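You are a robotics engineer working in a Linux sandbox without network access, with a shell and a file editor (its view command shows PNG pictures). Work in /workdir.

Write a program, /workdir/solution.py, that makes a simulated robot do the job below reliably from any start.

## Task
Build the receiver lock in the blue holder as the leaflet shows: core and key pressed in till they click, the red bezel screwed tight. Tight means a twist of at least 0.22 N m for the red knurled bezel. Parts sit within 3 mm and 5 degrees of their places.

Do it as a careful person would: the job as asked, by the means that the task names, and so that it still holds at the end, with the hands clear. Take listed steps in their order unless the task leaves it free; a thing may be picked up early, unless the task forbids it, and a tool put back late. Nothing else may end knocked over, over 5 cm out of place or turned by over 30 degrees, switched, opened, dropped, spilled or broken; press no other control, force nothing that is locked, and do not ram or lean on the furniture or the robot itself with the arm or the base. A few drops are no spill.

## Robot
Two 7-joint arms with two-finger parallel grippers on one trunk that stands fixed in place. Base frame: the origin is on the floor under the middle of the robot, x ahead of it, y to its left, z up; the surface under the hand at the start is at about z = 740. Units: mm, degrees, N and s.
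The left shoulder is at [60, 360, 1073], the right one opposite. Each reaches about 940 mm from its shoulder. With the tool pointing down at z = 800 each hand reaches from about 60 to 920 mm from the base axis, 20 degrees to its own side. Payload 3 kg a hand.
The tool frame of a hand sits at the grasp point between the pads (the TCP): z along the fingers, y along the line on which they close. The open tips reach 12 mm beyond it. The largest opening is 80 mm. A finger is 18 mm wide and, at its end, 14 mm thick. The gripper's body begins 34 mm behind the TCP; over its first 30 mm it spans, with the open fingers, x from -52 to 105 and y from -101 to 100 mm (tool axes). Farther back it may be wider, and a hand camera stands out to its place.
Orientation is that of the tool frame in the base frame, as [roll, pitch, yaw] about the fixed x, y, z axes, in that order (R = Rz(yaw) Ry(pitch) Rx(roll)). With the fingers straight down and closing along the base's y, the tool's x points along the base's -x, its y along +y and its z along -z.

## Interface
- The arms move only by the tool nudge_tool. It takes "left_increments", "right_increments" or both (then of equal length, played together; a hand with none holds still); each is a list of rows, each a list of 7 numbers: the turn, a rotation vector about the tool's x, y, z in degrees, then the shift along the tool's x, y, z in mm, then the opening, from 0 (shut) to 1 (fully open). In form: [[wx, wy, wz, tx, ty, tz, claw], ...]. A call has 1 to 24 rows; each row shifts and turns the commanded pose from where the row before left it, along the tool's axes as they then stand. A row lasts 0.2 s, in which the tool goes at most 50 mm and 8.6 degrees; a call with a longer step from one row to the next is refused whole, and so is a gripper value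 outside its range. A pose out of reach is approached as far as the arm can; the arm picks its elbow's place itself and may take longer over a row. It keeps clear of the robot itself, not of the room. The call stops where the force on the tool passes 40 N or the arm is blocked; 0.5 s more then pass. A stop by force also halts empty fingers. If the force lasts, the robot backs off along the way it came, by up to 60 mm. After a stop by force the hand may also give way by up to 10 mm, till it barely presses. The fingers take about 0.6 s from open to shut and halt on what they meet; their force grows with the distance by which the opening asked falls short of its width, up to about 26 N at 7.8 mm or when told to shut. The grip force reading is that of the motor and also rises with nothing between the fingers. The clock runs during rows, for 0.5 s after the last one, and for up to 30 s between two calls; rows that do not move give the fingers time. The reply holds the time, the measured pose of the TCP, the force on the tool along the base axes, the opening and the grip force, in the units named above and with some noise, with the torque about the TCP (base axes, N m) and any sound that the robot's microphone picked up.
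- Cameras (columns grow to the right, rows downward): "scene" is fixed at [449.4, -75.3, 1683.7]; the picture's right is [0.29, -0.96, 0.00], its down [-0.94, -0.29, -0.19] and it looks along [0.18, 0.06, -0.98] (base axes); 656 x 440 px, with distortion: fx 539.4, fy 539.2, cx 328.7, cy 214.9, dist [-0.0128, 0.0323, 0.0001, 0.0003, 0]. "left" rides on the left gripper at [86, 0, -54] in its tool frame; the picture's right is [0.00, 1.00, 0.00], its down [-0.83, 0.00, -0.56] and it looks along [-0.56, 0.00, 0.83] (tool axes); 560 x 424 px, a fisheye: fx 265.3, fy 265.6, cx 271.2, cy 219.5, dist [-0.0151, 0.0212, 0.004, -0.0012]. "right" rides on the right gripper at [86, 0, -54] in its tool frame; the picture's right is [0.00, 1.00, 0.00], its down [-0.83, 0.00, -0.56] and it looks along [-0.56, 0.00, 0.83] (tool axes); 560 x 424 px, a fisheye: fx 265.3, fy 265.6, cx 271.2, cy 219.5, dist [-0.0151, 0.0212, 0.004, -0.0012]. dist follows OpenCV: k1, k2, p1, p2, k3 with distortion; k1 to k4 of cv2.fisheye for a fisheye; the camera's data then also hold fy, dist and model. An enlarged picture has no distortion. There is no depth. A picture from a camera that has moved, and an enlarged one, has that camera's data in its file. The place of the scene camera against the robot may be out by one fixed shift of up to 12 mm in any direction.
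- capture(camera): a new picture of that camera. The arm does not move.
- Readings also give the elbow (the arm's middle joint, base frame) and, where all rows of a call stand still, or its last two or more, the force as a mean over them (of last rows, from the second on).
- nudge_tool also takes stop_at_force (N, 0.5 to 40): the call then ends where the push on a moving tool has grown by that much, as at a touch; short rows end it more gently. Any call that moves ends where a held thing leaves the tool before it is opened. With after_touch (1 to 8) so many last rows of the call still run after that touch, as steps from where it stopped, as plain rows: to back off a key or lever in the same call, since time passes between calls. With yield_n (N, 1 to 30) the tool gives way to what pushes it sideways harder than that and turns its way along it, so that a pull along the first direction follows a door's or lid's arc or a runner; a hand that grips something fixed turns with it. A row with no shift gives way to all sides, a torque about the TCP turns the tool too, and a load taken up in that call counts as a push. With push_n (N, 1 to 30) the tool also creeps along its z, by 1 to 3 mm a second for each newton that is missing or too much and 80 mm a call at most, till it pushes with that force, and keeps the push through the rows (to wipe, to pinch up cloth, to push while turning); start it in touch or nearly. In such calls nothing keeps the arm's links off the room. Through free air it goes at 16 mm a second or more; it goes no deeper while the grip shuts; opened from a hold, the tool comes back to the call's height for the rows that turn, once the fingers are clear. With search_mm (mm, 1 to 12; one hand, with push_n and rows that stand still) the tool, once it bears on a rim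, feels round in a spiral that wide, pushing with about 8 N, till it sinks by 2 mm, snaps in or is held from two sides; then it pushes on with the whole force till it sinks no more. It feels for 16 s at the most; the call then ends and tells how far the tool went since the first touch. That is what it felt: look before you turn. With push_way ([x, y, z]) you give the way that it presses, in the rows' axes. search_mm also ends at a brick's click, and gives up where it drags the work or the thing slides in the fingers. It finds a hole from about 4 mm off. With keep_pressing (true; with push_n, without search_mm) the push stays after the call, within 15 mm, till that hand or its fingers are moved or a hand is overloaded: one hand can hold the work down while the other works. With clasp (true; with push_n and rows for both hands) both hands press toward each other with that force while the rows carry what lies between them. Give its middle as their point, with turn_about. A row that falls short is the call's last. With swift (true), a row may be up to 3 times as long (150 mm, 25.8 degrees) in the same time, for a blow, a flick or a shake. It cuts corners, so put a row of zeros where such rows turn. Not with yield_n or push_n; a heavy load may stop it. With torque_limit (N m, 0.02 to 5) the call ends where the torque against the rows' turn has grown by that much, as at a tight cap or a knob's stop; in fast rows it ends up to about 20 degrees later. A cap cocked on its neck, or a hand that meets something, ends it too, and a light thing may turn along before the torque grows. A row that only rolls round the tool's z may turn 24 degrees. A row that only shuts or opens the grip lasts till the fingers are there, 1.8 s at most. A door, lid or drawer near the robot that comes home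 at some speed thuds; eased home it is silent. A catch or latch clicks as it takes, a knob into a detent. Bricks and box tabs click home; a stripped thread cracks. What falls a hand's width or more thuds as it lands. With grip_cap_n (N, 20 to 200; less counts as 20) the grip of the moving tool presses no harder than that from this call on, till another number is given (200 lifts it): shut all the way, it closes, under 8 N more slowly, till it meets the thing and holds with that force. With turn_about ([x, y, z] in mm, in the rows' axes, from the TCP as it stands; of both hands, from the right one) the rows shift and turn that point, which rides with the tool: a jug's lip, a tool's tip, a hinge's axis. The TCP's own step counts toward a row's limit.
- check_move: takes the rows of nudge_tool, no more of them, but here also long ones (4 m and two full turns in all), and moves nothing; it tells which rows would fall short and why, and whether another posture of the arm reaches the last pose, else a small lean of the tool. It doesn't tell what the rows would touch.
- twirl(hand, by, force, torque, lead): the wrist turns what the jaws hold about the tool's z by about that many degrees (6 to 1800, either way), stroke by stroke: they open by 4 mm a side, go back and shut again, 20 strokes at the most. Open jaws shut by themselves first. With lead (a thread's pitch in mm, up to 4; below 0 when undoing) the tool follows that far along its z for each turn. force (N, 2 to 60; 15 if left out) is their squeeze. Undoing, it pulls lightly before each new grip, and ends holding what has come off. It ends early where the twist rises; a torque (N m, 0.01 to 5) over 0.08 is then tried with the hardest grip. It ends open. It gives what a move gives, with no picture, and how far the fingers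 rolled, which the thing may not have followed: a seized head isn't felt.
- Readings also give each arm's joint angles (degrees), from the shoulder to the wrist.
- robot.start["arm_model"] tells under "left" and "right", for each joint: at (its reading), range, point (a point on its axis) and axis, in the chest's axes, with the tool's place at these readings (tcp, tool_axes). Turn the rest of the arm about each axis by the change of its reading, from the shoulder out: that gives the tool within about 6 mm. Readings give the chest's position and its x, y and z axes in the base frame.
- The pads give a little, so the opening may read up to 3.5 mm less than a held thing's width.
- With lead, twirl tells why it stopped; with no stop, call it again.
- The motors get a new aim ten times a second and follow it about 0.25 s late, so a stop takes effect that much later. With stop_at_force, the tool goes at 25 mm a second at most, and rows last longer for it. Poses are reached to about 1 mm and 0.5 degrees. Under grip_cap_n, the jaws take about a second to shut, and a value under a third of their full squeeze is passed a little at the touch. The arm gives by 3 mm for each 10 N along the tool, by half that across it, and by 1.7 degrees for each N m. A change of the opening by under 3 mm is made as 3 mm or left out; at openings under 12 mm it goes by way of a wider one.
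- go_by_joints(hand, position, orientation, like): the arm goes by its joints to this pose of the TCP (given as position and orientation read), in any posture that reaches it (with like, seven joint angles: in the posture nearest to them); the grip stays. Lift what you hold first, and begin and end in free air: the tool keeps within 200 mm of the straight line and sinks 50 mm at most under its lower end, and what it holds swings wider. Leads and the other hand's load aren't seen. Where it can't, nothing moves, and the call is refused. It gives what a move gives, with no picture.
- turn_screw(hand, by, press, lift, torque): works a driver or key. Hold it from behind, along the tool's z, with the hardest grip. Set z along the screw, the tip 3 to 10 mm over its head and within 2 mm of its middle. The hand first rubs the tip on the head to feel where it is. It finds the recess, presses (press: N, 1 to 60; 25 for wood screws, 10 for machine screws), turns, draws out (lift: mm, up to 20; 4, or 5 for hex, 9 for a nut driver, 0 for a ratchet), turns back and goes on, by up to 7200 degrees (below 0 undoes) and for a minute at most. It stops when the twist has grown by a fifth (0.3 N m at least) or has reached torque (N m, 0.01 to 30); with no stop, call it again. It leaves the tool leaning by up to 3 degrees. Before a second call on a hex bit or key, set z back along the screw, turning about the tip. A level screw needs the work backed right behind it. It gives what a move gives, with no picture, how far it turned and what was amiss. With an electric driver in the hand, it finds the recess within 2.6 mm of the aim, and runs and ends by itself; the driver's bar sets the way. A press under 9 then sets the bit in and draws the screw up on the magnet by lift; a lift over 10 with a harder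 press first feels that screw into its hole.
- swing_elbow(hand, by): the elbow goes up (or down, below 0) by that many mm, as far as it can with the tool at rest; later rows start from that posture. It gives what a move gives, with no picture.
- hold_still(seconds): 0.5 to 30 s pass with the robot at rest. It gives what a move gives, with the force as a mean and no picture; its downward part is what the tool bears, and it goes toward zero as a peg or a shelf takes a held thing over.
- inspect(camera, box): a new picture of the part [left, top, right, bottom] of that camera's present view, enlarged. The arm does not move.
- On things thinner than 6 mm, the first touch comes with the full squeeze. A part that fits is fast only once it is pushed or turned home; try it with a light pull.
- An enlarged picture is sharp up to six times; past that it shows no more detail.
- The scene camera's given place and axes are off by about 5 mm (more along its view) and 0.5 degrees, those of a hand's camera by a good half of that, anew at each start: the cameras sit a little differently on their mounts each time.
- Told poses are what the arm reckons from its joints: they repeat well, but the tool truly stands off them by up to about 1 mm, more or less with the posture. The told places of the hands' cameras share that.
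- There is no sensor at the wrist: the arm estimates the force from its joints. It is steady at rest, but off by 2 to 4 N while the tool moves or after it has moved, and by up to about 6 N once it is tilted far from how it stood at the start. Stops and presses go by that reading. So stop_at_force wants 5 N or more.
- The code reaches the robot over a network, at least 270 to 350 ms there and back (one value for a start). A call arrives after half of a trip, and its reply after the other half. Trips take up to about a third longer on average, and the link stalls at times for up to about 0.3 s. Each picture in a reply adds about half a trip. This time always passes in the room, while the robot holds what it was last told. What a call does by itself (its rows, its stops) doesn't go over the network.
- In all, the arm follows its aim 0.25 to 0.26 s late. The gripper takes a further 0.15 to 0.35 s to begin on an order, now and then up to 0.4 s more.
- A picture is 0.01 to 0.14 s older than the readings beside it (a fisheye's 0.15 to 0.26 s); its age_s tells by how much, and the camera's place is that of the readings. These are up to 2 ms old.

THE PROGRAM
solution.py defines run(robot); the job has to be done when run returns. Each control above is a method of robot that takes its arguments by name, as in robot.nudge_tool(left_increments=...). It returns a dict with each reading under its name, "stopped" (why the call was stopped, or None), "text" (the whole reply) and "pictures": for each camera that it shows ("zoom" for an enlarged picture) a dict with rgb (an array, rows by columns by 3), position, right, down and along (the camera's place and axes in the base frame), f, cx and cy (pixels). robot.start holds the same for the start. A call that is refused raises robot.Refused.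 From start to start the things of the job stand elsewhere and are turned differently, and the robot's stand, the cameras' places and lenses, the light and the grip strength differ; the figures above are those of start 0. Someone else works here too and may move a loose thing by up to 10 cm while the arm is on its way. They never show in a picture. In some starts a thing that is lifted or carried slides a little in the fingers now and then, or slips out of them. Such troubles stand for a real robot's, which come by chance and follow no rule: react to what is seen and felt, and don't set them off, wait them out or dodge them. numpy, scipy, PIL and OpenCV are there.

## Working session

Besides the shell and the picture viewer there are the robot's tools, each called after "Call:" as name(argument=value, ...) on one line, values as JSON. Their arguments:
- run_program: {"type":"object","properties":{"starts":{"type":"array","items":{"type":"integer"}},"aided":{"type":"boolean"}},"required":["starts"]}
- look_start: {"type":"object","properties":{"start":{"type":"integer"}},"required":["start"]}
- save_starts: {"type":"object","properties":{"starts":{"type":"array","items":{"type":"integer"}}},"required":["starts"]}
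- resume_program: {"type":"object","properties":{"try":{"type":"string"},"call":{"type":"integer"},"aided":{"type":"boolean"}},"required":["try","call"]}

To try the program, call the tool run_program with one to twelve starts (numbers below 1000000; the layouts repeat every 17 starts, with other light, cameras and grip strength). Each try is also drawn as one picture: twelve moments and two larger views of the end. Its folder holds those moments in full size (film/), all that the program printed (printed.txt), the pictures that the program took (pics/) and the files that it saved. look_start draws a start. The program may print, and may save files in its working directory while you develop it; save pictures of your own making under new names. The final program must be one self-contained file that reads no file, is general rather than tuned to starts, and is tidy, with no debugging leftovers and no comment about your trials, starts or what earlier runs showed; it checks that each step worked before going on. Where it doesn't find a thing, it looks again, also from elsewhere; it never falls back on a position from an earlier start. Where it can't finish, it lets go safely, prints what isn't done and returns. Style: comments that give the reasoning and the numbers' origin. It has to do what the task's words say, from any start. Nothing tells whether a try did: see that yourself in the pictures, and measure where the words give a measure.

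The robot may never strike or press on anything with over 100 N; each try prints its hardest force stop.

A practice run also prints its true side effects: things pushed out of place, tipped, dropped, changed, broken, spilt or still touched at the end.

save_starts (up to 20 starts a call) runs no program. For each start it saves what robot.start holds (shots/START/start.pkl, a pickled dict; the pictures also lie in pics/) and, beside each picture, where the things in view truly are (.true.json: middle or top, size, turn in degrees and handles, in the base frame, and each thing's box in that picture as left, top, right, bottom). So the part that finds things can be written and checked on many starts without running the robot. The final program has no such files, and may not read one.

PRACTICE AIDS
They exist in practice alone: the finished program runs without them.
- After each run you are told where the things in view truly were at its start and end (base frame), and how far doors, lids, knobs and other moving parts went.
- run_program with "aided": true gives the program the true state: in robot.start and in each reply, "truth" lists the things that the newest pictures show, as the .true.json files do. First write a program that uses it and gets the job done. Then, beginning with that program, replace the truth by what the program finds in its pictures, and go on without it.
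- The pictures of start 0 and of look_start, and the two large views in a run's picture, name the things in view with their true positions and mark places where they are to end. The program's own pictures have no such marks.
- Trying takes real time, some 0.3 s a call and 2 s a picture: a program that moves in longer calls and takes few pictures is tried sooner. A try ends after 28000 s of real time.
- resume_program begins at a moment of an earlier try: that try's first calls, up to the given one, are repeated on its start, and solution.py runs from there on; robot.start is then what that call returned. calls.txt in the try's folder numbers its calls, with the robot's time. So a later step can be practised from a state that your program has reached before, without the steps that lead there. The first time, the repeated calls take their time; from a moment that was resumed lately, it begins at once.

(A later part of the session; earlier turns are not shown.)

```bash
cd /workdir && cat dev/p3_vision.py dev/p4_search.py
```

```text
# ----------------------------------------------------------------------------
# Pictures, and fitting a shape's edges to them
# ----------------------------------------------------------------------------


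def camera_pose(picture):
    axes = frame(picture["right"], picture["down"], picture["along"], picture["position"])
    axes[:3, :3] = Rotation.from_matrix(axes[:3, :3]).as_matrix()
    return axes


def pixels(lens, local):
    """Where points, given in the camera's axes, appear in its picture."""
    x, y, z = np.moveaxis(np.asarray(local, float), -1, 0)
    if lens.get("model") == "fisheye":
        r = np.hypot(x, y) + 1e-9
        angle = np.arctan2(r, z)
        scale = angle * np.polyval([*lens["dist"][::-1], 1], angle ** 2) / r
    else:
        scale = 1 / np.maximum(z, 1e-3)
    return np.stack([lens["cx"] + lens["f"] * x * scale,
                     lens["cy"] + lens.get("fy", lens["f"]) * y * scale], axis=-1)


def sample(image, places, outside=0):
    places = np.clip(places, -1e4, 1e4).astype(np.float32)
    return cv2.remap(image, places[..., 0], places[..., 1], cv2.INTER_LINEAR,
                     borderValue=(outside,) * 3)


def gradient_tensor(image, blur, valid=...):
    """Products of the colour gradient (xx, xy, yy), in units of what counts as an edge."""
    smooth = cv2.GaussianBlur(image.astype(np.float32), (0, 0), blur)
    gx, gy = (cv2.Sobel(smooth, cv2.CV_32F, k, 1 - k, scale=0.125) for k in (1, 0))
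    tensor = np.stack([(a * b).mean(axis=2) for a, b in ((gx, gx), (gx, gy), (gy, gy))], axis=2)
    grain = math.sqrt(np.median((tensor[..., 0] + tensor[..., 2])[valid]))
    # A step of 4 % of the brightness counts, so that dark things get their due.
    level = 1.5 * grain + 0.04 * (smooth.mean(axis=2, keepdims=True) + 15) / (2.5 * blur)
    return tensor / level ** 2


def edge_strength(tensor, normals):
    """0 to 1 for an edge across the normal; edges over 30 degrees askew count nothing."""
    nx, ny = normals[..., 0], normals[..., 1]
    across = tensor[..., 0] * nx * nx + 2 * tensor[..., 1] * nx * ny + tensor[..., 2] * ny * ny
    return np.maximum(4 * across - 3 * (tensor[..., 0] + tensor[..., 2]), 0)


class View:
    """A picture, the pose of its camera, and the (shape, pose) pairs that may hide things."""

    def __init__(self, picture, pose, screens=()):
        self.lens, self.rgb, self.pose, self.screens = picture, picture["rgb"], pose, list(screens)
        self.tensors = {}

    @property
    def eye(self):
        return self.pose[:3, 3]

    def project(self, points):
        return pixels(self.lens, apply(inverse(self.pose), points))

    def shows(self, points, screens=()):
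        height, width = self.rgb.shape[:2]
        u, v = self.project(points).T
        shown = (u > 3) & (v > 3) & (u < width - 4) & (v < height - 4)
        shown[shown] = ~hidden([*self.screens, *screens], points[shown], self.eye)
        return shown

    def edges_of(self, shape, pose, screens=()):
        """The shape's edge points and directions, in its own frame, that this picture shows."""
        points, directions = shape.edges_from(apply(inverse(pose), self.eye))
        shown = self.shows(apply(pose, points), screens)
        return points[shown], directions[shown]

    def match(self, points, directions, reach):
        """For each edge point: the way across it, how far off (mm) an edge lies, how clearly."""
        sight = points - self.eye
        ways = np.cross(directions, unit(sight))
        seen_length = np.linalg.norm(ways, axis=1)
        ways = unit(ways)
        places = self.project(points)
        tangents = unit(self.project(points + directions) - places)
        normals = tangents[:, ::-1] * [1, -1]
        gain = ((self.project(points + ways) - places) * normals).sum(axis=1)  # pixels a mm
        stride = 2 ** max(0, math.ceil(math.log2(reach * np.median(np.abs(gain)) / 9)))
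        if stride not in self.tensors:
            self.tensors[stride] = gradient_tensor(self.rgb, 0.4 + 0.7 * stride)
        offsets = stride * np.arange(-12.0, 13.0)
        tensor = sample(self.tensors[stride], places[:, None] + offsets[:, None] * normals[:, None])
        power = np.sqrt(edge_strength(tensor, normals[:, None]))
        left, middle, right = power[:, :-2], power[:, 1:-1], power[:, 2:]
        peaks = (middle > left) & (middle >= right)
        fraction = 0.5 * (right - left) / np.where(peaks, 2 * middle - left - right, 1e9)
        gaps = (offsets[1:-1] + stride * fraction) / np.where(gain, gain, 1e-9)[:, None]
        merit = peaks * middle ** 2 / (middle ** 2 + 1) * np.exp(-(gaps / reach) ** 2)
        best = np.arange(len(points)), merit.argmax(axis=1)
        return ways, gaps[best], merit[best], seen_length


class Fit:
    """A pose with its evidence: the share of the edges found, and their length in mm."""

    def __init__(self, pose, share=0.0, length=0.0, weight=None, slips=()):
        self.pose, self.share, self.length = pose, share, length
        self.weight, self.slips = weight, slips

    @property
    def score(self):
        # Clutter alone matches about a third of any edges; only what is above that counts.
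        return (self.share - 0.35) * self.length if self.length else -np.inf


def fit_shape(shape, pose, views, reach=2.0, finest=0.25, trust=(20.0, 10.0), axes=np.eye(3),
              slip=0.4, screens=()):
    """Move the pose till the shape's edges lie on the pictures' edges.

    The search narrows from reach to finest (mm). trust says how far the given pose may be
    out, in degrees and mm, each as one number or as one for each of the axes. Every view may
    slip by about so many mm, since the arm's true place is off by that, differently each time.
    """
    first, count = pose, len(views)
    spread = np.concatenate([np.radians(np.broadcast_to(trust[0], 3)),
                             np.broadcast_to(trust[1], 3)])
    to_axes = np.kron(np.eye(2), axes.T) / spread[:, None]
    slips = np.zeros((count, 3))
    rounds = max(1, math.ceil(math.log(reach / finest) / math.log(1.5)) + 1)
    for k, width in enumerate([*np.geomspace(reach, finest, rounds), finest, finest]):
        if k % 3 == 0:
            shown = [view.edges_of(shape, pose, screens) for view in views]
        middle = apply(pose, shape.middle)
        blocks, gaps, merits, lengths = [], [], [], []
        for n, (view, (points, directions)) in enumerate(zip(views, shown)):
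            if len(points) < 5:
                continue
            points = apply(pose, points)
            ways, gap, merit, length = view.match(points + slips[n], directions @ pose[:3, :3].T,
                                                  width)
            rows = np.zeros((len(points), 6 + 3 * count))
            rows[:, :3], rows[:, 3:6] = np.cross(points - middle, ways), ways
            rows[:, 6 + 3 * n:9 + 3 * n] = ways
            blocks.append(rows), gaps.append(gap), merits.append(merit), lengths.append(length)
        if not blocks:
            return Fit(first)
        rows, gaps = np.vstack(blocks), np.concatenate(gaps)
        merits, lengths = np.concatenate(merits), np.concatenate(lengths)
        drift = np.concatenate([np.radians(turn_of(pose @ inverse(first))),
                                middle - apply(first, shape.middle)])
        prior = np.eye(6 + 3 * count) / slip ** 2
        prior[:6, :6] = to_axes.T @ to_axes
        pull = -prior @ np.concatenate([drift, slips.ravel()])
        step = np.zeros(len(prior))
        for _ in range(3):
            misfit = (gaps - rows @ step) / (0.5 * width)
            weights = merits * lengths / (1 + misfit ** 2) / width ** 2
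            weight = rows.T @ (rows * weights[:, None])
            step = np.linalg.solve(weight + prior, rows.T @ (weights * gaps) + pull)
        pose = about(middle, twist(step[:6])) @ pose
        slips += step[6:].reshape(count, 3)
    return Fit(pose, merits @ lengths / lengths.sum(), shape.spacing * lengths.sum(),
               weight[:6, :6], slips)


@cache
def template(shape, tilt, roll):
    """Edge points, their headings and the length that each stands for, on the search's grid.

    The shape is rolled about its z, tilted about x and seen down the z axis from 250 mm.
    Edges that lie side by side within a cell of the grid count once.
    """
    attitude = turn(X, tilt) @ turn(Z, roll) @ shift(*-shape.middle)
    points, directions = shape.edges_from(apply(inverse(attitude), 250 * Z))
    points, ahead = (apply(attitude, p) for p in (points, points + directions))
    points, ahead = (p[:, :2] / (1 - p[:, 2:] / 250) for p in (points, ahead))
    ways = ahead - points
    lengths, ways, size = shape.spacing * np.linalg.norm(ways, axis=1), unit(ways), shape.radius / 16
    near = np.exp(-0.5 * ((points[:, None] - points) ** 2).sum(axis=2) / size ** 2)
    crowding = (near * (ways @ ways.T) ** 4) @ lengths / (2.5 * size)
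    lengths = np.cumsum(lengths / np.maximum(crowding, 1))
    kept = np.searchsorted(lengths, lengths[-1] * stations(120, 1))
    return points[kept], np.arctan2(ways[kept, 1], ways[kept, 0]), lengths[-1] / 120


def guess_poses(shape, view, centre, spread, count=6, tilts=(0, 180)):
    """Rough poses, best first, for a shape whose middle shows within the spread of the centre.

    All attitudes whose axis leans by so many degrees (tilts) are tried, in steps of 10 to 15
    degrees, on a grid that is as coarse as these steps.
    """
    back = unit(view.eye - centre)
    side = unit(np.cross(back, [0.1, 1, 0.05]))
    plane = frame(side, np.cross(back, side), back, centre)
    cell = shape.radius / 16
    reach = math.ceil(spread / cell)
    half = reach + 19
    steps = (np.arange(3 * (2 * half + 1)) - 3 * half - 1) * cell / 3
    grid = np.stack([*np.meshgrid(steps, steps), np.zeros((len(steps),) * 2)], axis=-1)
    places = view.project(apply(plane, grid))
    coarseness = np.linalg.norm(places[0, 0] - places[-1, -1]) / len(steps)
    rgb = cv2.GaussianBlur(view.rgb, (0, 0), 0.3 * coarseness)
    tensor = gradient_tensor(cv2.remap(rgb, places.astype(np.float32), None, cv2.INTER_LINEAR,
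                                       borderMode=cv2.BORDER_REPLICATE), 0.8)
    maps, busy = [], cv2.medianBlur(tensor[..., 0] + tensor[..., 2], 5)
    for a in np.arange(12) * np.pi / 12:
        power = edge_strength(tensor, np.array([-math.sin(a), math.cos(a)])).astype(np.float32)
        # Shading on round metal is broad; only what stands out from its surroundings is an edge.
        power = cv2.dilate(power / (power + 1 + busy), np.ones((3, 3)))
        maps.append(cv2.GaussianBlur(power, (0, 0), 1.5)[1::3, 1::3])
    # One row for each heading and place of an edge point, one column for each shift of the shape.
    width = 2 * reach + 1
    table = np.lib.stride_tricks.sliding_window_view(np.array(maps), (width, width), axis=(1, 2))
    table = table.reshape(-1, width ** 2) - np.float32(0.25)
    spins = np.radians(np.arange(0, 360, 10))
    turns = np.array([plane @ turn(Z, math.degrees(spin)) for spin in spins])
    found = []
    for tilt in range(0, 181, 15):
        for roll in range(0, shape.period if 0 < tilt < 180 else 1, 15) or [0]:
            attitudes = turns @ turn(X, tilt) @ turn(Z, roll)
            lean = np.degrees(np.arccos(np.clip(attitudes[:, 2, 2], -1, 1)))
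            kept = np.flatnonzero((lean > tilts[0] - 10) & (lean < tilts[1] + 10))
            if not len(kept):
                continue
            points, headings, length = template(shape, tilt, roll)
            spots = (points @ [1, 1j]) * np.exp(1j * spins[kept, None]) / cell
            columns, rows = (np.clip(np.rint(v) + 19, 0, 38) for v in (spots.real, spots.imag))
            ways = np.rint((headings + spins[kept, None]) * 12 / np.pi) % 12
            index = ((ways * 39 + rows) * 39 + columns).astype(int).ravel()
            scores = csr_matrix((np.full(len(index), length, np.float32), index,
                                 len(points) * np.arange(len(kept) + 1)),
                                (len(kept), len(table))) @ table
            found += [(row.max(), row.argmax(), attitudes[k]) for k, row in zip(kept, scores)]
    poses = []
    for _, place, attitude in sorted(found, key=lambda entry: -entry[0])[:400]:
        row, column = np.array(divmod(place, width)) - reach
        pose = shift(*(cell * (column * plane[:3, 0] + row * plane[:3, 1]))) @ attitude \
            @ shift(*-shape.middle)
        if all(difference(shape, pose, other) > 0.35 * shape.radius for other in poses):
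            poses.append(pose)
            if len(poses) == count:
                break
    return poses


def difference(shape, a, b):
    """About how far the shape's surface moves between two poses, its symmetry apart."""
    step = inverse(a) @ b
    lean = angle_between(step[:3, 2], Z)
    roll = wrap(math.degrees(math.atan2(step[1, 0] - step[0, 1], step[0, 0] + step[1, 1])),
                shape.period) if shape.period else 0
    return np.linalg.norm(apply(step, shape.middle) - shape.middle) \
        + 0.7 * shape.radius * math.radians(math.hypot(lean, roll))


def best_fit(shape, poses, views, reach=3.0, **options):
    """The best of the fits that start from these poses."""
    fit = max((fit_shape(shape, pose, views, reach, **options) for pose in poses),
              key=lambda fit: fit.score)
    if shape in (BARREL, CORE):  # their lugs are too small to draw the fit round from afar
        fit = max((fit_shape(shape, fit.pose @ turn(Z, roll), views, 1.2, **options)
                   for roll in range(0, 180, 15)), key=lambda fit: fit.score)
    return fit
# ----------------------------------------------------------------------------
# Finding things on the table
# ----------------------------------------------------------------------------


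def table_grid(cell, height):
    """Points over all of the table that the arms reach; rows go along y, columns along x."""
    x, y = np.meshgrid(np.arange(330, 1040, cell), np.arange(-440, 600, cell))
    return np.stack([x, y, np.full(x.shape, TABLE_Z + height)], axis=-1)


def peaks(image, apart, least):
    """The places (row, column) of the image's local maxima, highest first."""
    top = (image == cv2.dilate(image, np.ones((2 * apart + 1,) * 2))) & (image > least)
    return np.argwhere(top)[np.argsort(-image[top])]


def find_rectangles(view, screens, spans, height, yaws):
    """Poses, best first, at which the sides of a level rectangle lie on edges in the picture."""
    cell = 3.0
    grid = table_grid(cell, height)
    shown = view.shows(grid.reshape(-1, 3), screens).reshape(grid.shape[:2]).astype(np.uint8)
    plan = sample(cv2.GaussianBlur(view.rgb, (0, 0), 0.7), view.project(grid))
    tensor = gradient_tensor(plan, 1.0, shown > 0) * cv2.erode(shown, np.ones((7, 7)))[..., None]
    corners, scores = np.array(rectangle(*spans.ravel())) / cell, []
    half = math.ceil(np.linalg.norm(corners, axis=1).max())
    for yaw in yaws:
        ends, score = corners @ turn(Z, yaw)[:2, :2].T + half, 0
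        for k in (0, 1):
            power = edge_strength(tensor, turn(Z, yaw)[:2, 1 - k])
            sides = np.zeros((2 * half + 1,) * 2, np.float32)
            for a, b in (ends[[k, k + 1]], ends[[k + 2, (k + 3) % 4]]):
                along = np.rint(a + stations(300, 1)[:, None] * (b - a)).astype(int)
                np.add.at(sides, (along[:, 1], along[:, 0]), math.dist(a, b))
            score += cv2.filter2D((power / (power + 1)).astype(np.float32), -1, sides,
                                  borderType=cv2.BORDER_CONSTANT)
        scores.append(score)
    best = np.argmax(scores, axis=0)
    return [shift(*grid[row, column, :2], TABLE_Z) @ turn(Z, yaws[best[row, column]])
            for row, column in peaks(np.max(scores, axis=0), 4, 0)[:3]]


def find_fixture(shape, views, screens=(), load=()):
    """The best fit of the holder with its load, the board or the leaflet to pictures from above."""
    spans = np.array([shape.low, shape.high]).T[:2]
    height, yaws, turns = 12, range(0, 180, 3), (0, 180)
    if shape is LEAFLET:  # it faces the robot, and only its foot lies on the table
        height, yaws, turns = 0, range(-136, -43, 2), (0,)
        spans[1, 1] = spans[1, 0] + 1.5
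    fine = Group([(shape, np.eye(4)), *load])
    coarse = Group([*fine.members, (PLATE, np.eye(4))]) if shape is HOLDER else fine
    wide = [view for view in views if view.lens.get("model") == "fisheye"]
    level = dict(trust=((0.1, 0.1, 5), (15, 15, 0.5)), slip=1.5, screens=screens)
    fits = [fit_shape(coarse, pose @ turn(Z, angle), wide, reach=14, finest=2.5, **level)
            for view in wide for pose in find_rectangles(view, screens, spans, height, yaws)
            for angle in turns]
    fits.sort(key=lambda fit: -fit.score)
    return max((fit_shape(fine, fit.pose, views, reach=6, finest=0.8, **level) for fit in fits[:4]),
               key=lambda fit: fit.score)


def on_level(eye, points, z):
    """Where the lines of sight through the points meet the level."""
    return eye + (points - eye) * (z - eye[2]) / (points[..., 2:] - eye[2])


def settle(shape, pose, eye, ground):
    """The pose, moved along the line of sight till the shape rests on the ground."""
    sight = unit(apply(pose, shape.middle) - eye)
    poses = np.array([shift(*(step * sight)) @ pose for step in np.arange(-45, 40, 1.5)])
    return poses[np.argmax(clearance(poses, shape.skin[::7], ground, limit=1) < 0)]


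class Finder:
    """Looks for parts among the edges, in enlarged pictures, that no known thing accounts for."""

    CELL = 2.0

    def __init__(self, views, fixtures):
        self.views, self.ground = views, [TABLE, *fixtures]
        self.grid = table_grid(self.CELL, 16)  # about the height of a part's middle
        holders = [pose for shape, pose in fixtures if shape is HOLDER]
        printed = [(LABEL, pose) for pose in holders] + [f for f in fixtures if f[0] is LEAFLET]
        known = [*fixtures, *((PLATE, pose) for pose in holders)]
        self.plans = [self.stray_edges(view, printed, known) for view in views]

    def cells(self, view, points):
        """Column and row of the grid's cells that lie in line with the points."""
        places = on_level(view.eye, points, self.grid[0, 0, 2]) - self.grid[0, 0]
        return np.clip(np.rint(places[:, :2] / self.CELL), 0,
                       np.array(self.grid.shape[1::-1]) - 1).astype(np.int32)

    def stray_edges(self, view, printed, known):
        """A plan of the edges' directions, less all print and the edges of known things."""
        tensor = gradient_tensor(view.rgb, 1.5)
        power = tensor[..., :1] + tensor[..., 2:]
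        tensor = cv2.GaussianBlur(tensor * np.clip(power / 3 - 0.3, 0, 1) / (power + 1e-6), (0, 0), 2)
        feet = on_level(view.eye, self.grid, TABLE_Z).reshape(-1, 3)
        free = view.shows(feet, printed).reshape(self.grid.shape[:2]).astype(np.uint8)
        for shape, pose in known:
            columns, rows = self.cells(view, apply(pose, view.edges_of(shape, pose)[0])).T
            free[rows, columns] = 0
        return sample(tensor, view.project(self.grid)) * cv2.erode(free, np.ones((4, 4)))[..., None]

    def spots(self):
        """Places where stray edges run in more than one direction, clearest first."""
        bends = []
        for plan in self.plans:
            xx, xy, yy = cv2.split(cv2.GaussianBlur(plan, (0, 0), 9 / self.CELL))
            bends.append(xx + yy - np.hypot(xx - yy, 2 * xy))
        # A grey plunger on the grey table gives 0.09, the bare table under 0.01.
        return [self.grid[row, column] for row, column in peaks(np.max(bends, axis=0), 6, 0.04)[:25]]

    def gaps(self, view, shape, pose):
        """How far each cell of the grid lies outside the shape's outline in the view."""
        outside = np.ones(self.grid.shape[:2], np.uint8)
        cv2.fillConvexPoly(outside, cv2.convexHull(self.cells(view, apply(pose, shape.skin[::3]))), 0)
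        return self.CELL * cv2.distanceTransform(outside, cv2.DIST_L2, 3)

    def strike_out(self, shape, pose):
        for view, plan in zip(self.views, self.plans):
            plan[self.gaps(view, shape, pose) < 4] = 0

    def best_view(self, point):
        """The number of the view that shows the point nearest to its middle."""
        return np.argmin([np.abs(view.project(point) / view.rgb.shape[1::-1] - 0.5).max()
                          + (not view.shows(point[None])[0]) for view in self.views])

    def rate(self, part, pose):
        """A fit from this pose, and its merit: 0.35 to 0.75 for the right thing.

        Its edges are to be there, as stray ones; its colour is to be right; and no edges are to
        run on beyond its outline, as they do where it was fitted to a piece of something bigger.
        """
        shape, k = part.shape, self.best_view(apply(pose, part.shape.middle))
        view, density = self.views[k], self.plans[k][..., 0] + self.plans[k][..., 2]
        pose = fit_shape(shape, pose, [view], reach=max(4, shape.radius / 8), finest=2, slip=0.01,
                         trust=(10, 4), screens=self.ground[1:]).pose
        fit = fit_shape(shape, pose, [view], finest=0.5, slip=0.01, trust=(10, 2),
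                        screens=self.ground[1:])
        skin = apply(fit.pose, shape.skin[::5])
        shown = view.shows(skin, self.ground[1:])
        if shown.mean() < 0.45:
            return -np.inf, fit.pose
        gaps = self.gaps(view, shape, fit.pose)
        red, green, blue = np.log(np.median(sample(view.rgb, view.project(skin[shown])[None])[0], axis=0)
                                  / view.grey + 0.01)
        tint = np.array([(red + green + blue) / 3, min(red - green, 0.7), green - blue])
        off_colour = (((tint - part.tint) / [0.5, 0.15, 0.15]) ** 2).sum()
        return (fit.share - 0.15) * math.sqrt(fit.length / shape.radius / 10) - 0.04 * off_colour \
            + 0.5 * density[gaps <= 3].mean() - 0.5 * density[(gaps > 3) & (gaps < 9)].mean(), fit.pose

    def candidates(self, part, spots):
        """Merits and poses of the part at these spots."""
        shape, found = part.shape, []
        for spot in spots:
            view = self.views[self.best_view(spot)]
            guesses = guess_poses(shape, view, spot, max(20, 0.7 * shape.radius), 3,
                                  (75, 105) if shape is PIN else (0, 180))
            found += [self.rate(part, settle(shape, pose, view.eye, self.ground)) for pose in guesses]
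        return found

    def find(self, hints):
        """Poses by name, for as many as show of the parts that the hints map to likely poses."""
        poses, options = {}, {}
        for part, likely in hints.items():
            options[part] = [self.rate(part, pose) for pose in likely]
            merit, pose = max(options[part], key=lambda entry: entry[0], default=(0, None))
            log("hint", part.name, merit)
            if merit > 0.33:
                poses[part.name] = pose
                self.strike_out(part.shape, pose)
                del options[part]
        spots = self.spots()
        for part in options:
            options[part] = sorted(options[part] + self.candidates(part, spots),
                                   key=lambda entry: -entry[0])

        def lead(part):
            """By how much the best place for the part beats the next."""
            places = [apply(pose, part.shape.middle) for _, pose in options[part]]
            return options[part][0][0] - max([0] + [
                merit for (merit, _), place in zip(options[part], places)
                if math.dist(place, places[0]) > 20])

        # The part that is surest gets its place first; a plunger, say, also fits the core's head.
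        while options := {part: found for part, found in options.items() if found and found[0][0] > 0.2}:
            part = max(options, key=lead)
            log("found", part.name, options[part][0][0], lead(part))
            poses[part.name] = pose = options.pop(part)[0][1]
            view = self.views[self.best_view(apply(pose, part.shape.middle))]
            gaps = self.gaps(view, part.shape, pose).T
            for other, found in options.items():
                found[:] = [(merit, pose) for merit, pose in found if gaps[tuple(
                    self.cells(view, apply(pose, [other.shape.middle]))[0])] > 4]
        return poses
```

```bash
cd /workdir && cat dev/p5_arm.py dev/p6_grips.py
```

```text
# ----------------------------------------------------------------------------
# The arms
# ----------------------------------------------------------------------------

FULL_OPENING = 80.0


class Trouble(Exception):
    """A step didn't go as planned; whoever catches this looks again and tries anew."""


class Moved(Trouble):
    """The thing of this name isn't where it was."""


class Kinematics:
    """An arm's joints, for many poses at a time."""

    def __init__(self, start, side):
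        model = start["arm_model"][side]
        chest = frame(*start["chest axes"], start["chest position"])
        self.zero = np.array(model["at"])
        self.points = apply(chest, model["point"])
        self.axes = unit(np.array(model["axis"]) @ chest[:3, :3].T)
        self.tool = chest @ frame(*model["tool_axes"], model["tcp"])
        self.low, self.high = np.array(model["range"]).T + [[5], [-5]]
        self.low[3] = 36  # the arm is straight at 27 degrees, where it can't be steered

    def chain(self, joints):
        """Tool poses, and each joint's point and axis."""
        joints = np.atleast_2d(joints)
        link = np.tile(np.eye(4), (len(joints), 1, 1))
        points, axes = [], []
        for point, axis, angle in zip(self.points, self.axes, np.radians(joints - self.zero).T):
            points.append(link[:, :3, :3] @ point + link[:, :3, 3])
            axes.append(link[:, :3, :3] @ axis)
            link[:, :3, :3] = Rotation.from_rotvec(axes[-1] * angle[:, None]).as_matrix() \
                @ link[:, :3, :3]
            link[:, :3, 3] = points[-1] - link[:, :3, :3] @ point
        return link @ self.tool, np.stack(points, axis=1), np.stack(axes, axis=1)

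    def cramp(self, joints):
        """How far each joint is into the last 25 degrees of its range, signed, as a fraction."""
        return (np.maximum(joints - self.high + 25, 0) - np.maximum(self.low + 25 - joints, 0)) / 25

    def solve(self, poses):
        """Joint angles with the elbow up, and their strain, which is infinite out of reach."""
        poses = np.reshape(poses, (-1, 4, 4))
        joints = np.tile([0.0, 20, 0, 110, 0, 50, 0], (len(poses), 1))
        roll_middle = (self.low[6] + self.high[6]) / 2
        for k in range(45):
            tool, points, axes = self.chain(joints)
            askew = poses[:, :3, :3] @ tool[:, :3, :3].transpose(0, 2, 1)
            error = np.hstack([(poses[:, :3, 3] - tool[:, :3, 3]) / 300,
                               Rotation.from_matrix(askew).as_rotvec()])
            jacobian = np.concatenate([np.cross(axes, tool[:, None, :3, 3] - points) / 300, axes], 2)
            ease = -0.25 * self.cramp(joints) * (10 < k < 38)
            ease[:, 2] -= 0.15 * np.radians(joints[:, 2]) * (k < 38)
            rest = error - (ease[:, None] @ jacobian)[:, 0]
            damped = jacobian.transpose(0, 2, 1) @ jacobian + 0.002 * np.eye(6)
            step = np.degrees(ease + (jacobian @ np.linalg.solve(damped, rest[..., None]))[..., 0])
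            joints += step * np.minimum(1, 25 / (np.abs(step).max(axis=1, keepdims=True) + 1e-9))
            if k < 15:  # the wrist's roll may still go round the other way
                joints[:, 6] = roll_middle + wrap(joints[:, 6] - roll_middle)
                joints[:, :6] = np.clip(joints[:, :6], self.low[:6], self.high[:6])
            else:
                joints = np.clip(joints, self.low, self.high)
        strain = (self.cramp(joints) ** 2).sum(axis=1) + (joints[:, 2] / 90) ** 2
        return joints, np.where(np.abs(error).max(axis=1) < 0.003, strain, np.inf)

    def balls(self, joints):
        """Balls of 65 mm radius that cover wrist, forearm and elbow."""
        _, points, axes = self.chain(joints)
        elbow, wrist = points[:, 3], points[:, 5]
        return np.stack([wrist + 60 * axes[:, 5], wrist - 60 * axes[:, 5],
                         *[wrist + s * (elbow - wrist) for s in (0, 0.25, 0.5, 0.75, 1)]], axis=1)


def room(poses, opening, things, load=None, limit=20.0):
    """The least clearance of fingers, load and hand at each pose; the hand wants 4 mm more."""
    tips = [apply(pose, FINGER.skin) for pose in finger_poses(np.eye(4), opening)]
    if load:
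        tips.append(apply(load[1], load[0].skin[::4]))
    return np.minimum(clearance(poses, np.vstack(tips), things, limit),
                      clearance(poses, HAND.skin, things, limit + 4) - 4)


class Arm:
    """One arm with its gripper and camera. world maps names to the (shape, pose) of things."""

    def __init__(self, robot, side, world, readings):
        self.robot, self.side, self.world, self.readings = robot, side, world, readings
        self.kinematics = Kinematics(robot.start, side)
        self.lens = robot.start["pictures"][side]
        self.mount = MOUNT
        self.claw = min(1.0, self.opening / FULL_OPENING)
        self.other = None
        self.held = None  # the shape and pose, in the tool frame, of what the fingers hold
        self.clicks = 0  # how many were heard during this arm's calls

    # -- readings

    @property
    def pose(self):
        pose = shift(*self.readings[self.side + "_position"])
        pose[:3, :3] = Rotation.from_euler("xyz", self.readings[self.side + "_orientation"],
                                           degrees=True).as_matrix()
        return pose

    @property
    def opening(self):
        return self.readings[self.side + "_opening"]

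    @property
    def joints(self):
        return np.array(self.readings[self.side + "_joint angles"])

    @property
    def force(self):
        return np.array(self.readings[self.side + "_wrist_force"])

    @property
    def is_gripping(self):
        return self.opening > 2.5 and self.readings[self.side + "_grip_force"] > 0.7

    def call(self, control, **arguments):
        try:
            reply = getattr(self.robot, control)(**arguments)
        except self.robot.Refused as refusal:
            raise Trouble(f"{control} was refused: {refusal}") from None
        self.readings.update(reply)
        self.clicks += any(sound in str(reply.get("heard")) for sound in ("snap", "click"))
        if reply.get("heard") or reply["stopped"]: log("call", control, self.side, reply["time_s"], reply.get("heard"), str(reply["stopped"])[:110])
        return reply

    # -- room to move

    def outline(self):
        """The hand and its load as things in another's way."""
        load = [(self.held[0], self.pose @ self.held[1])] if self.held else []
        return hand_outline(self.pose, self.opening) + load

    def things(self, *but):
        """All that this hand must keep clear of."""
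        return [thing for name, thing in self.world.items() if name not in but] + self.other.outline()

    def room(self, poses):
        return room(poses, self.opening, self.things(), self.held)

    def strain(self, poses):
        """Joint angles and their strain; that is infinite, too, where the links would touch."""
        joints, strain = self.kinematics.solve(poses)
        balls = self.kinematics.balls(joints)
        gap = balls[..., 2].min(axis=1) - TABLE_Z
        if "leaflet" in self.world:
            shape, pose = self.world["leaflet"]
            gaps = shape.distance(apply(inverse(pose), balls.reshape(-1, 3)))
            gap = np.minimum(gap, gaps.reshape(len(joints), -1).min(axis=1))
        return joints, np.where(gap > 80, strain, np.inf)

    # -- moving

    def rows_along(self, poses, stride=48.0):
        """Rows of nudge_tool from here through the poses, none over the limits of a row."""
        rows, here = [], self.pose
        for pose in poses:
            step = inverse(here) @ pose
            spin = turn_of(step)
            count = math.ceil(max(np.linalg.norm(step[:3, 3]) / stride,
                                  np.linalg.norm(spin) / 8.3, 1e-9))
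            for k in range(count):
                way = turn(spin, k / count)[:3, :3].T @ step[:3, 3]
                rows.append([*(spin / count), *(way / count), self.claw])
            here = pose
        return rows

    def still(self, count=1):
        return [[0.0] * 6 + [self.claw]] * count

    def nudge(self, rows, **options):
        """Play the rows; the reply is that of the last call, or of the one that was stopped."""
        for k in range(0, len(rows), 24):
            part = [[float(v) for v in row] for row in rows[k:k + 24]]
            reply = self.call("nudge_tool", **{self.side + "_increments": part}, **options)
            if reply["stopped"]:
                break
        return reply

    def miss(self, goal):
        return distance_between(self.pose, goal)

    def move(self, *poses, within=2.5, stride=48.0):
        """Go straight through the poses.

        The joints stick by half a mm, so a close tolerance takes a few corrections. The still
        row at the end lets the arm come to rest before its pose is read.
        """
        goal = poses[-1]
        if all(self.miss(pose) < within for pose in poses):
            return
        for _ in range(4):
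            stopped = self.nudge(self.rows_along(poses, stride) + self.still())["stopped"]
            if stopped:
                raise Trouble(stopped)
            if self.miss(goal) < within or self.miss(goal) > 15:
                break
            poses = [goal]
        if self.miss(goal) > max(within, 2.5):
            raise Trouble(f"the {self.side} hand fell {self.miss(goal):.0f} mm short")

    def is_clear(self, route, margin):
        """Whether the straight ways through these poses keep the margin, where the ends allow."""
        dense = np.array([shift(*(s * (q[:3, 3] - p[:3, 3]))) @ p
                          @ turn(turn_of(inverse(p) @ q), s) for p, q in zip(route, route[1:])
                          for s in stations(distance_between(p, q), 10)])
        ends = np.array([route[0], route[-1]])
        away = np.array([[distance_between(end, pose) for pose in dense] for end in ends])
        wanted = (self.room(ends)[:, None] + 0.15 * away - 1).min(axis=0)
        return (self.room(dense) >= np.minimum(wanted, margin)).all()

    def travel(self, goal):
        """Go to a pose in free air, by the lowest way that is clear.

        Far moves go by the joints, to the posture that was planned; in a long series of rows
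        the shoulder would wind itself up to its stop.
        """
        start = self.pose
        heights = max(start[2, 3], goal[2, 3]) + np.array([40, 90, 150, 150, 230])
        vias = [(start, goal)] + [
            [shift(-back, 0, max(0, min(height, 1090) - pose[2, 3])) @ pose for pose in (start, goal)]
            for height, back in zip([min(start[2, 3], goal[2, 3]) + 100, *heights],
                                    (0, 0, 0, 0, 100, 150))]
        joints, strain = self.strain([b for _, b in vias])
        if strain[0] == np.inf:
            raise Trouble(f"the {self.side} hand can't reach that pose")
        far = np.abs(joints[0] - self.joints).max() > 50
        for (a, b), posture in zip(np.array(vias)[strain < np.inf], joints[strain < np.inf]):
            if not far:
                if self.is_clear([start, a, b, goal], 12):
                    return self.move(a, b, goal)
                continue
            fractions = np.linspace(0, 1, 30)[:, None]
            swing = self.kinematics.chain(self.joints + fractions * (posture - self.joints))[0]
            swing[:, :3, 3] += (1 - fractions) * (a - start)[:3, 3]
            if room(swing, self.opening, self.things(), self.held, limit=36).min() > 35 \
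                    and self.is_clear([start, a], 12) and self.is_clear([b, goal], 12):
                self.move(a)
                self.swing(b, posture)
                return self.move(goal)
        raise Trouble(f"no clear way for the {self.side} hand")

    def swing(self, goal, posture):
        attitude = Rotation.from_matrix(goal[:3, :3]).as_euler("xyz", degrees=True)
        reply = self.call("go_by_joints", hand=self.side, position=goal[:3, 3].tolist(),
                          orientation=attitude.tolist(), like=posture.tolist())
        log("swung", self.side, reply["time_s"], self.miss(goal), self.joints - posture)
        if reply["stopped"]:
            raise Trouble(reply["stopped"])

    def park(self):
        """Wait high at the robot's side, clear of the work and of the other arm."""
        spot = shift(440, 500 if self.side == "left" else -500, 1030) @ DOWN
        if self.miss(spot) > 10:
            self.travel(spot)

    def set_opening(self, opening):
        self.claw = float(np.clip(opening / FULL_OPENING, 0, 1))
        return self.nudge(self.still(2))

    def feel(self, goal, force, stride=2.0):
        """Go slowly to the goal, but stop at a touch; returns whether there was one.

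        A stop comes 0.25 s late; at a stride of 2 mm a row, that adds 2.5 mm and 8 N.
        """
        stopped = self.nudge(self.rows_along([goal], stride) + self.still(),
                             stop_at_force=force)["stopped"]
        if stopped and "left the tool" in stopped:
            raise Trouble(stopped)
        return bool(stopped)

    def feel_along(self, way, force, stride=2.0):
        """The same by a vector, with no aim sideways that would work against a bore's walls."""
        return self.feel(shift(*way) @ self.pose, force, stride)

    def sneak(self, goal, back, *distances):
        """Near the goal in legs that end so far back from it, each aimed anew.

        A joint that changes its way sticks at first, so one long leg would stray by up to 2 mm.
        """
        for distance in distances:
            leg = shift(*(distance * back)) @ goal
            if self.feel(leg, 10, stride=3) and self.feel(leg, 8, stride=1):
                raise Trouble(f"the {self.side} hand met something")

    def relax(self):
        """Take back a push; the arm gives by 3 mm for each 10 N."""
        self.feel_along(0.25 * max(0, self.force[2] - 3) * Z, 30)

    def withdraw(self, distance):
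        self.move(self.pose @ shift(z=-distance), stride=25)

    def let_go(self):
        self.held = None
        self.set_opening(self.opening + 9)
        self.withdraw(45)

    # -- looking

    def view_of(self, picture):
        # The picture tells the attitude more finely; the position is to agree with the tool's.
        tool = camera_pose(picture) @ inverse(MOUNT)
        tool[:3, 3] = self.pose[:3, 3]
        view = View(picture, tool @ self.mount,
                    hand_outline(tool, self.opening)[1:] + self.other.outline()[:3])
        view.tool = tool
        return view

    def capture(self):
        return self.view_of(self.call("capture", camera=self.side)["pictures"][self.side])

    def photograph(self, point, radius):
        """An enlarged picture of what lies within the radius of the point."""
        local = apply(inverse(self.pose @ self.mount), point)
        u, v = pixels(self.lens, local)
        half = self.lens["f"] * math.atan2(radius, np.linalg.norm(local))
        height, width = self.lens["rgb"].shape[:2]
        box = np.clip([u - half, v - half, u + half, v + half], 0, [width, height] * 2)
        return self.view_of(self.call("inspect", camera=self.side,
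                                      box=[int(b) for b in box])["pictures"]["zoom"])

    def viewpoints(self, point, distance, sight=-Z, span=12):
        """Reachable, clear tool poses that show the point about along the sight, best first.

        All within the span, in degrees, around the point is to be in the picture.
        """
        poses, costs = [], []
        for yaw in range(-180, 180, 30):
            for lean in (-12, 0, 15, 30):
                attitude = turn(Z, yaw) @ DOWN @ turn(Y, -lean)
                # Between these angles from the tool's z, neither fingers nor frame get in the way.
                wanted = attitude[:3, :3].T @ unit(sight)
                down = np.clip(math.degrees(math.atan2(-wanted[0], wanted[2])), span - 8, 47 - span)
                aside = np.clip(math.degrees(math.asin(wanted[1])), span - 34, 34 - span)
                line = (attitude @ turn(Y, -down) @ turn(X, -aside))[:3, 2]
                poses.append(shift(*(point - distance * line - apply(attitude, MOUNT[:3, 3]))) @ attitude)
                costs.append((angle_between(line, sight) / 12) ** 2 + (lean / 40) ** 2)
        poses = np.array(poses)
        joints, strain = self.strain(poses)
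        costs = costs + strain + np.abs(joints - self.joints).max(axis=1) / 90
        costs[self.room(poses) < 12] = np.inf
        return [poses[k] for k in np.argsort(costs) if costs[k] < np.inf]

    def face(self, point, distance, sight=-Z, **options):
        """Bring the camera to where it sees the point from about that far and along the sight."""
        trouble = Trouble(f"the {self.side} camera can't be brought there")
        for pose in self.viewpoints(point, distance, sight, **options)[:3]:
            try:
                return self.travel(pose)
            except Trouble as error:
                trouble = error
        raise trouble

    def calibrate(self):
        """Find where the camera truly sits (up to 6 mm off) by the look of the open fingers.

        That makes pictures right at the fingertips. The camera may be askew by 0.3 degrees as
        well, which is 0.2 mm at 40 mm from them, where the last look at anything is taken.
        """
        self.set_opening(FULL_OPENING)
        view = self.photograph(self.pose[:3, 3], 58)
        view.screens = []
        fit = max((fit_shape(pad_lines(self.opening), view.tool @ shift(*offset), [view], reach=3,
                             finest=0.3, trust=(0.01, 5), slip=0.01)
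                   for offset in product((-3.5, 0, 3.5), repeat=3)), key=lambda fit: fit.share)
        if fit.share < 0.4:
            raise Trouble(f"the {self.side} camera doesn't show its fingers clearly")
        self.mount = inverse(fit.pose) @ view.tool @ self.mount
        log("calibrated", self.side, fit.share, (inverse(MOUNT) @ self.mount)[:3, 3])
# ----------------------------------------------------------------------------
# Choosing grips
# ----------------------------------------------------------------------------


class Grip:
    """The tool's pose in a part's frame, the width between the pads, and what speaks against it."""

    def __init__(self, pose, width, cost=0.0, opening=None):
        self.pose, self.width, self.cost, self.opening = pose, width, cost, opening


def grip_pose(height, depth, roll, lean):
    """The point at that height on the part's axis lies at that z of the tool."""
    return shift(z=height) @ turn(Z, roll) @ turn(Y, lean) @ DOWN @ shift(z=-depth)


def rolls_of(zone, pose):
    """The ways the pads may close on a zone; on a round one, the first of them is level."""
    if zone[3] is None:
        return heading(pose[2, :3]) + np.arange(0, 360, 15)
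    return zone[3], zone[3] + 180


def contact(zone, tool):
    """The length of the zone that lies between the pads."""
    axis = np.outer(np.arange(zone[0], zone[1], 0.5), Z)
    return 0.5 * (FINGER.solids[0].distance(apply(inverse(tool), axis) + 5 * Y) < -0.4).sum()


def fitting(part, grips):
    """Those grips in which nothing but the pads' faces meets the part."""
    kept = []
    for width in {grip.width for grip in grips}:
        alike = [grip for grip in grips if grip.width == width]
        gaps = clearance([inverse(grip.pose) for grip in alike], part.shape.skin[::2],
                         hand_outline(np.eye(4), width + 0.8), limit=1.0)
        kept += [grip for grip, gap in zip(alike, gaps) if gap > 0.1]
    return kept


def building_grips(part, pose):
    """The grips with which a part can be built in."""
    zone, (height, depth, leans) = part.zones[0], part.hold
    return fitting(part, [
        Grip(grip_pose(height, depth, roll, lean), zone[2], ((abs(lean) - leans[0]) / 20) ** 2)
        for roll in rolls_of(zone, pose) for lean in leans])


def lifting_grips(part, pose):
    """The grips from above with which a part can be lifted as it lies."""
    up, grips = pose[2, :3], []
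    for zone in part.zones:
        heights = np.arange(zone[0] - 4, zone[1] + 5, max(2.5, (zone[1] - zone[0]) / 7))
        for roll in rolls_of(zone, pose):
            steepest = math.degrees(math.atan2(up @ turn(Z, roll)[:3, 0], up[2]))
            for lean in steepest + np.array([0, -12, 12, -24, 24, -36, 36]):
                attitude = grip_pose(0, 0, roll, lean)
                slant = angle_between(-attitude[:3, 2], up)
                if slant > 40:
                    continue
                for height, depth in product(heights, (3, 6, 9)):
                    tool = shift(z=height) @ attitude @ shift(z=-depth)
                    length = contact(zone, tool)
                    # A long line of contact near the part's middle keeps it from swinging.
                    cost = (max(0, 12 - length) / 5) ** 2 + (slant / 30) ** 2 + depth / 20 \
                        + abs(height - part.shape.middle[2]) / 30 + 2 * abs(up @ tool[:3, 1])
                    if length >= 4:
                        grips.append(Grip(tool, zone[2], cost))
    return grips


def reachable(arm, pose, grips):
    """The grips that this arm can take and lift from, with its strain added to their cost."""
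    if not grips:
        return []
    # Grips of one attitude lie within a few cm of each other, so one of them stands for all.
    kinds = [grip.pose[:3, :3].round(3).tobytes() for grip in grips]
    tools = dict(zip(kinds, (pose @ grip.pose for grip in grips)))
    poses = np.array(list(tools.values()))
    strain = arm.strain(np.vstack([poses, poses @ shift(z=-60)]))[1].reshape(2, -1).max(axis=0)
    strain = dict(zip(tools, strain))
    return [Grip(grip.pose, grip.width, grip.cost + strain[kind])
            for grip, kind in zip(grips, kinds) if strain[kind] < np.inf]


def with_room(part, pose, grips, things, least=0.7):
    """Yields the grips that the open fingers can get to, about best first, with their opening."""
    grips = sorted(grips, key=lambda grip: grip.cost)
    for first in range(0, len(grips), 50):
        found = []
        for grip in fitting(part, grips[first:first + 50]):
            tool = pose @ grip.pose
            if room(tool, grip.width, things, limit=3)[0] < least:
                continue
            way = [tool @ shift(z=-back) for back in (0, 12, 30)]
            gap, margin = max((min(room(way, grip.width + 2 * margin, things, limit=3).min(),
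                                   room(way, grip.width + 2 * margin, [(part.shape, pose)],
                                        limit=3).min() + 0.5), margin) for margin in (2.5, 5))
            if gap >= least:
                found.append(Grip(grip.pose, grip.width, grip.cost + 0.3 * (3 - gap) ** 2,
                                  grip.width + 2 * margin))
        yield from sorted(found, key=lambda grip: grip.cost)


def beside(grips, giver, width):
    """The grips that a second hand can take while the giver's tool (part's frame) holds on."""
    if not grips:
        return []
    things = hand_outline(giver, width) + hand_outline(giver, width + 8)[1:]
    way = np.array([[grip.pose @ shift(z=-back) for back in (0, 15, 40)] for grip in grips])
    gaps = np.minimum(*(room(way, grips[0].width + more, things, limit=5) for more in (0, 8)))
    return [Grip(grip.pose, grip.width, grip.cost + 0.15 * (5 - gap) ** 2, grip.width + 8)
            for grip, gap in zip(grips, gaps.reshape(-1, 3).min(axis=1)) if gap > 1.2]


def meeting(giver, taker, grips, things):
    """Where the giver's tool is to be, and by which grip the taker is to take its load; or None.

    Each hand comes from its own side. Low places are preferred: from there a part falls less.
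    """
    side = 1 if giver.side == "left" else -1
    attitudes = np.array([turn(Z, side * bearing) @ turn(Y, -slant) @ turn(Z, roll) @ DOWN
                          for bearing in (-30, -60, -90) for slant in (20, 45, 70, 90)
                          for roll in range(0, 360, 20)])
    grips = sorted(grips, key=lambda grip: grip.cost)[:12]
    steps = np.array([giver.held[1] @ grip.pose for grip in grips])
    for height in (110, 150, 200):
        gives = shift(540, 0, TABLE_Z + height) @ attitudes
        give_joints, give_strain = giver.strain(gives)
        give_strain[room(gives, giver.opening, things, giver.held) < 15] = np.inf
        takes = gives[:, None] @ steps
        fair = (give_strain < 1)[:, None] & (side * takes[..., 1, 2] > 0.2) & (takes[..., 2, 2] < 0.1)
        give, grip = np.nonzero(fair)
        if not len(give):
            continue
        takes = takes[give, grip]
        take_joints, take_strain = taker.strain(takes)
        apart = np.linalg.norm(giver.kinematics.balls(give_joints[give])[:, :, None]
                               - taker.kinematics.balls(take_joints)[:, None], axis=3)
        costs = give_strain[give] + take_strain + [grips[k].cost for k in grip] \
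            + np.abs(give_joints[give] - giver.joints).max(axis=1) / 150 \
            + takes[:, 2, 2] ** 2 / 4 + np.where(apart.min(axis=(1, 2)) > 200, 0, np.inf)
        for k in np.argsort(costs)[:30]:
            way = [takes[k], takes[k] @ shift(z=-70)]
            if costs[k] < np.inf and room(way, 50, things).min() > 15 \
                    and taker.strain(way)[1].max() < 1.5:
                return gives[give[k]], grips[grip[k]]
    return None
```

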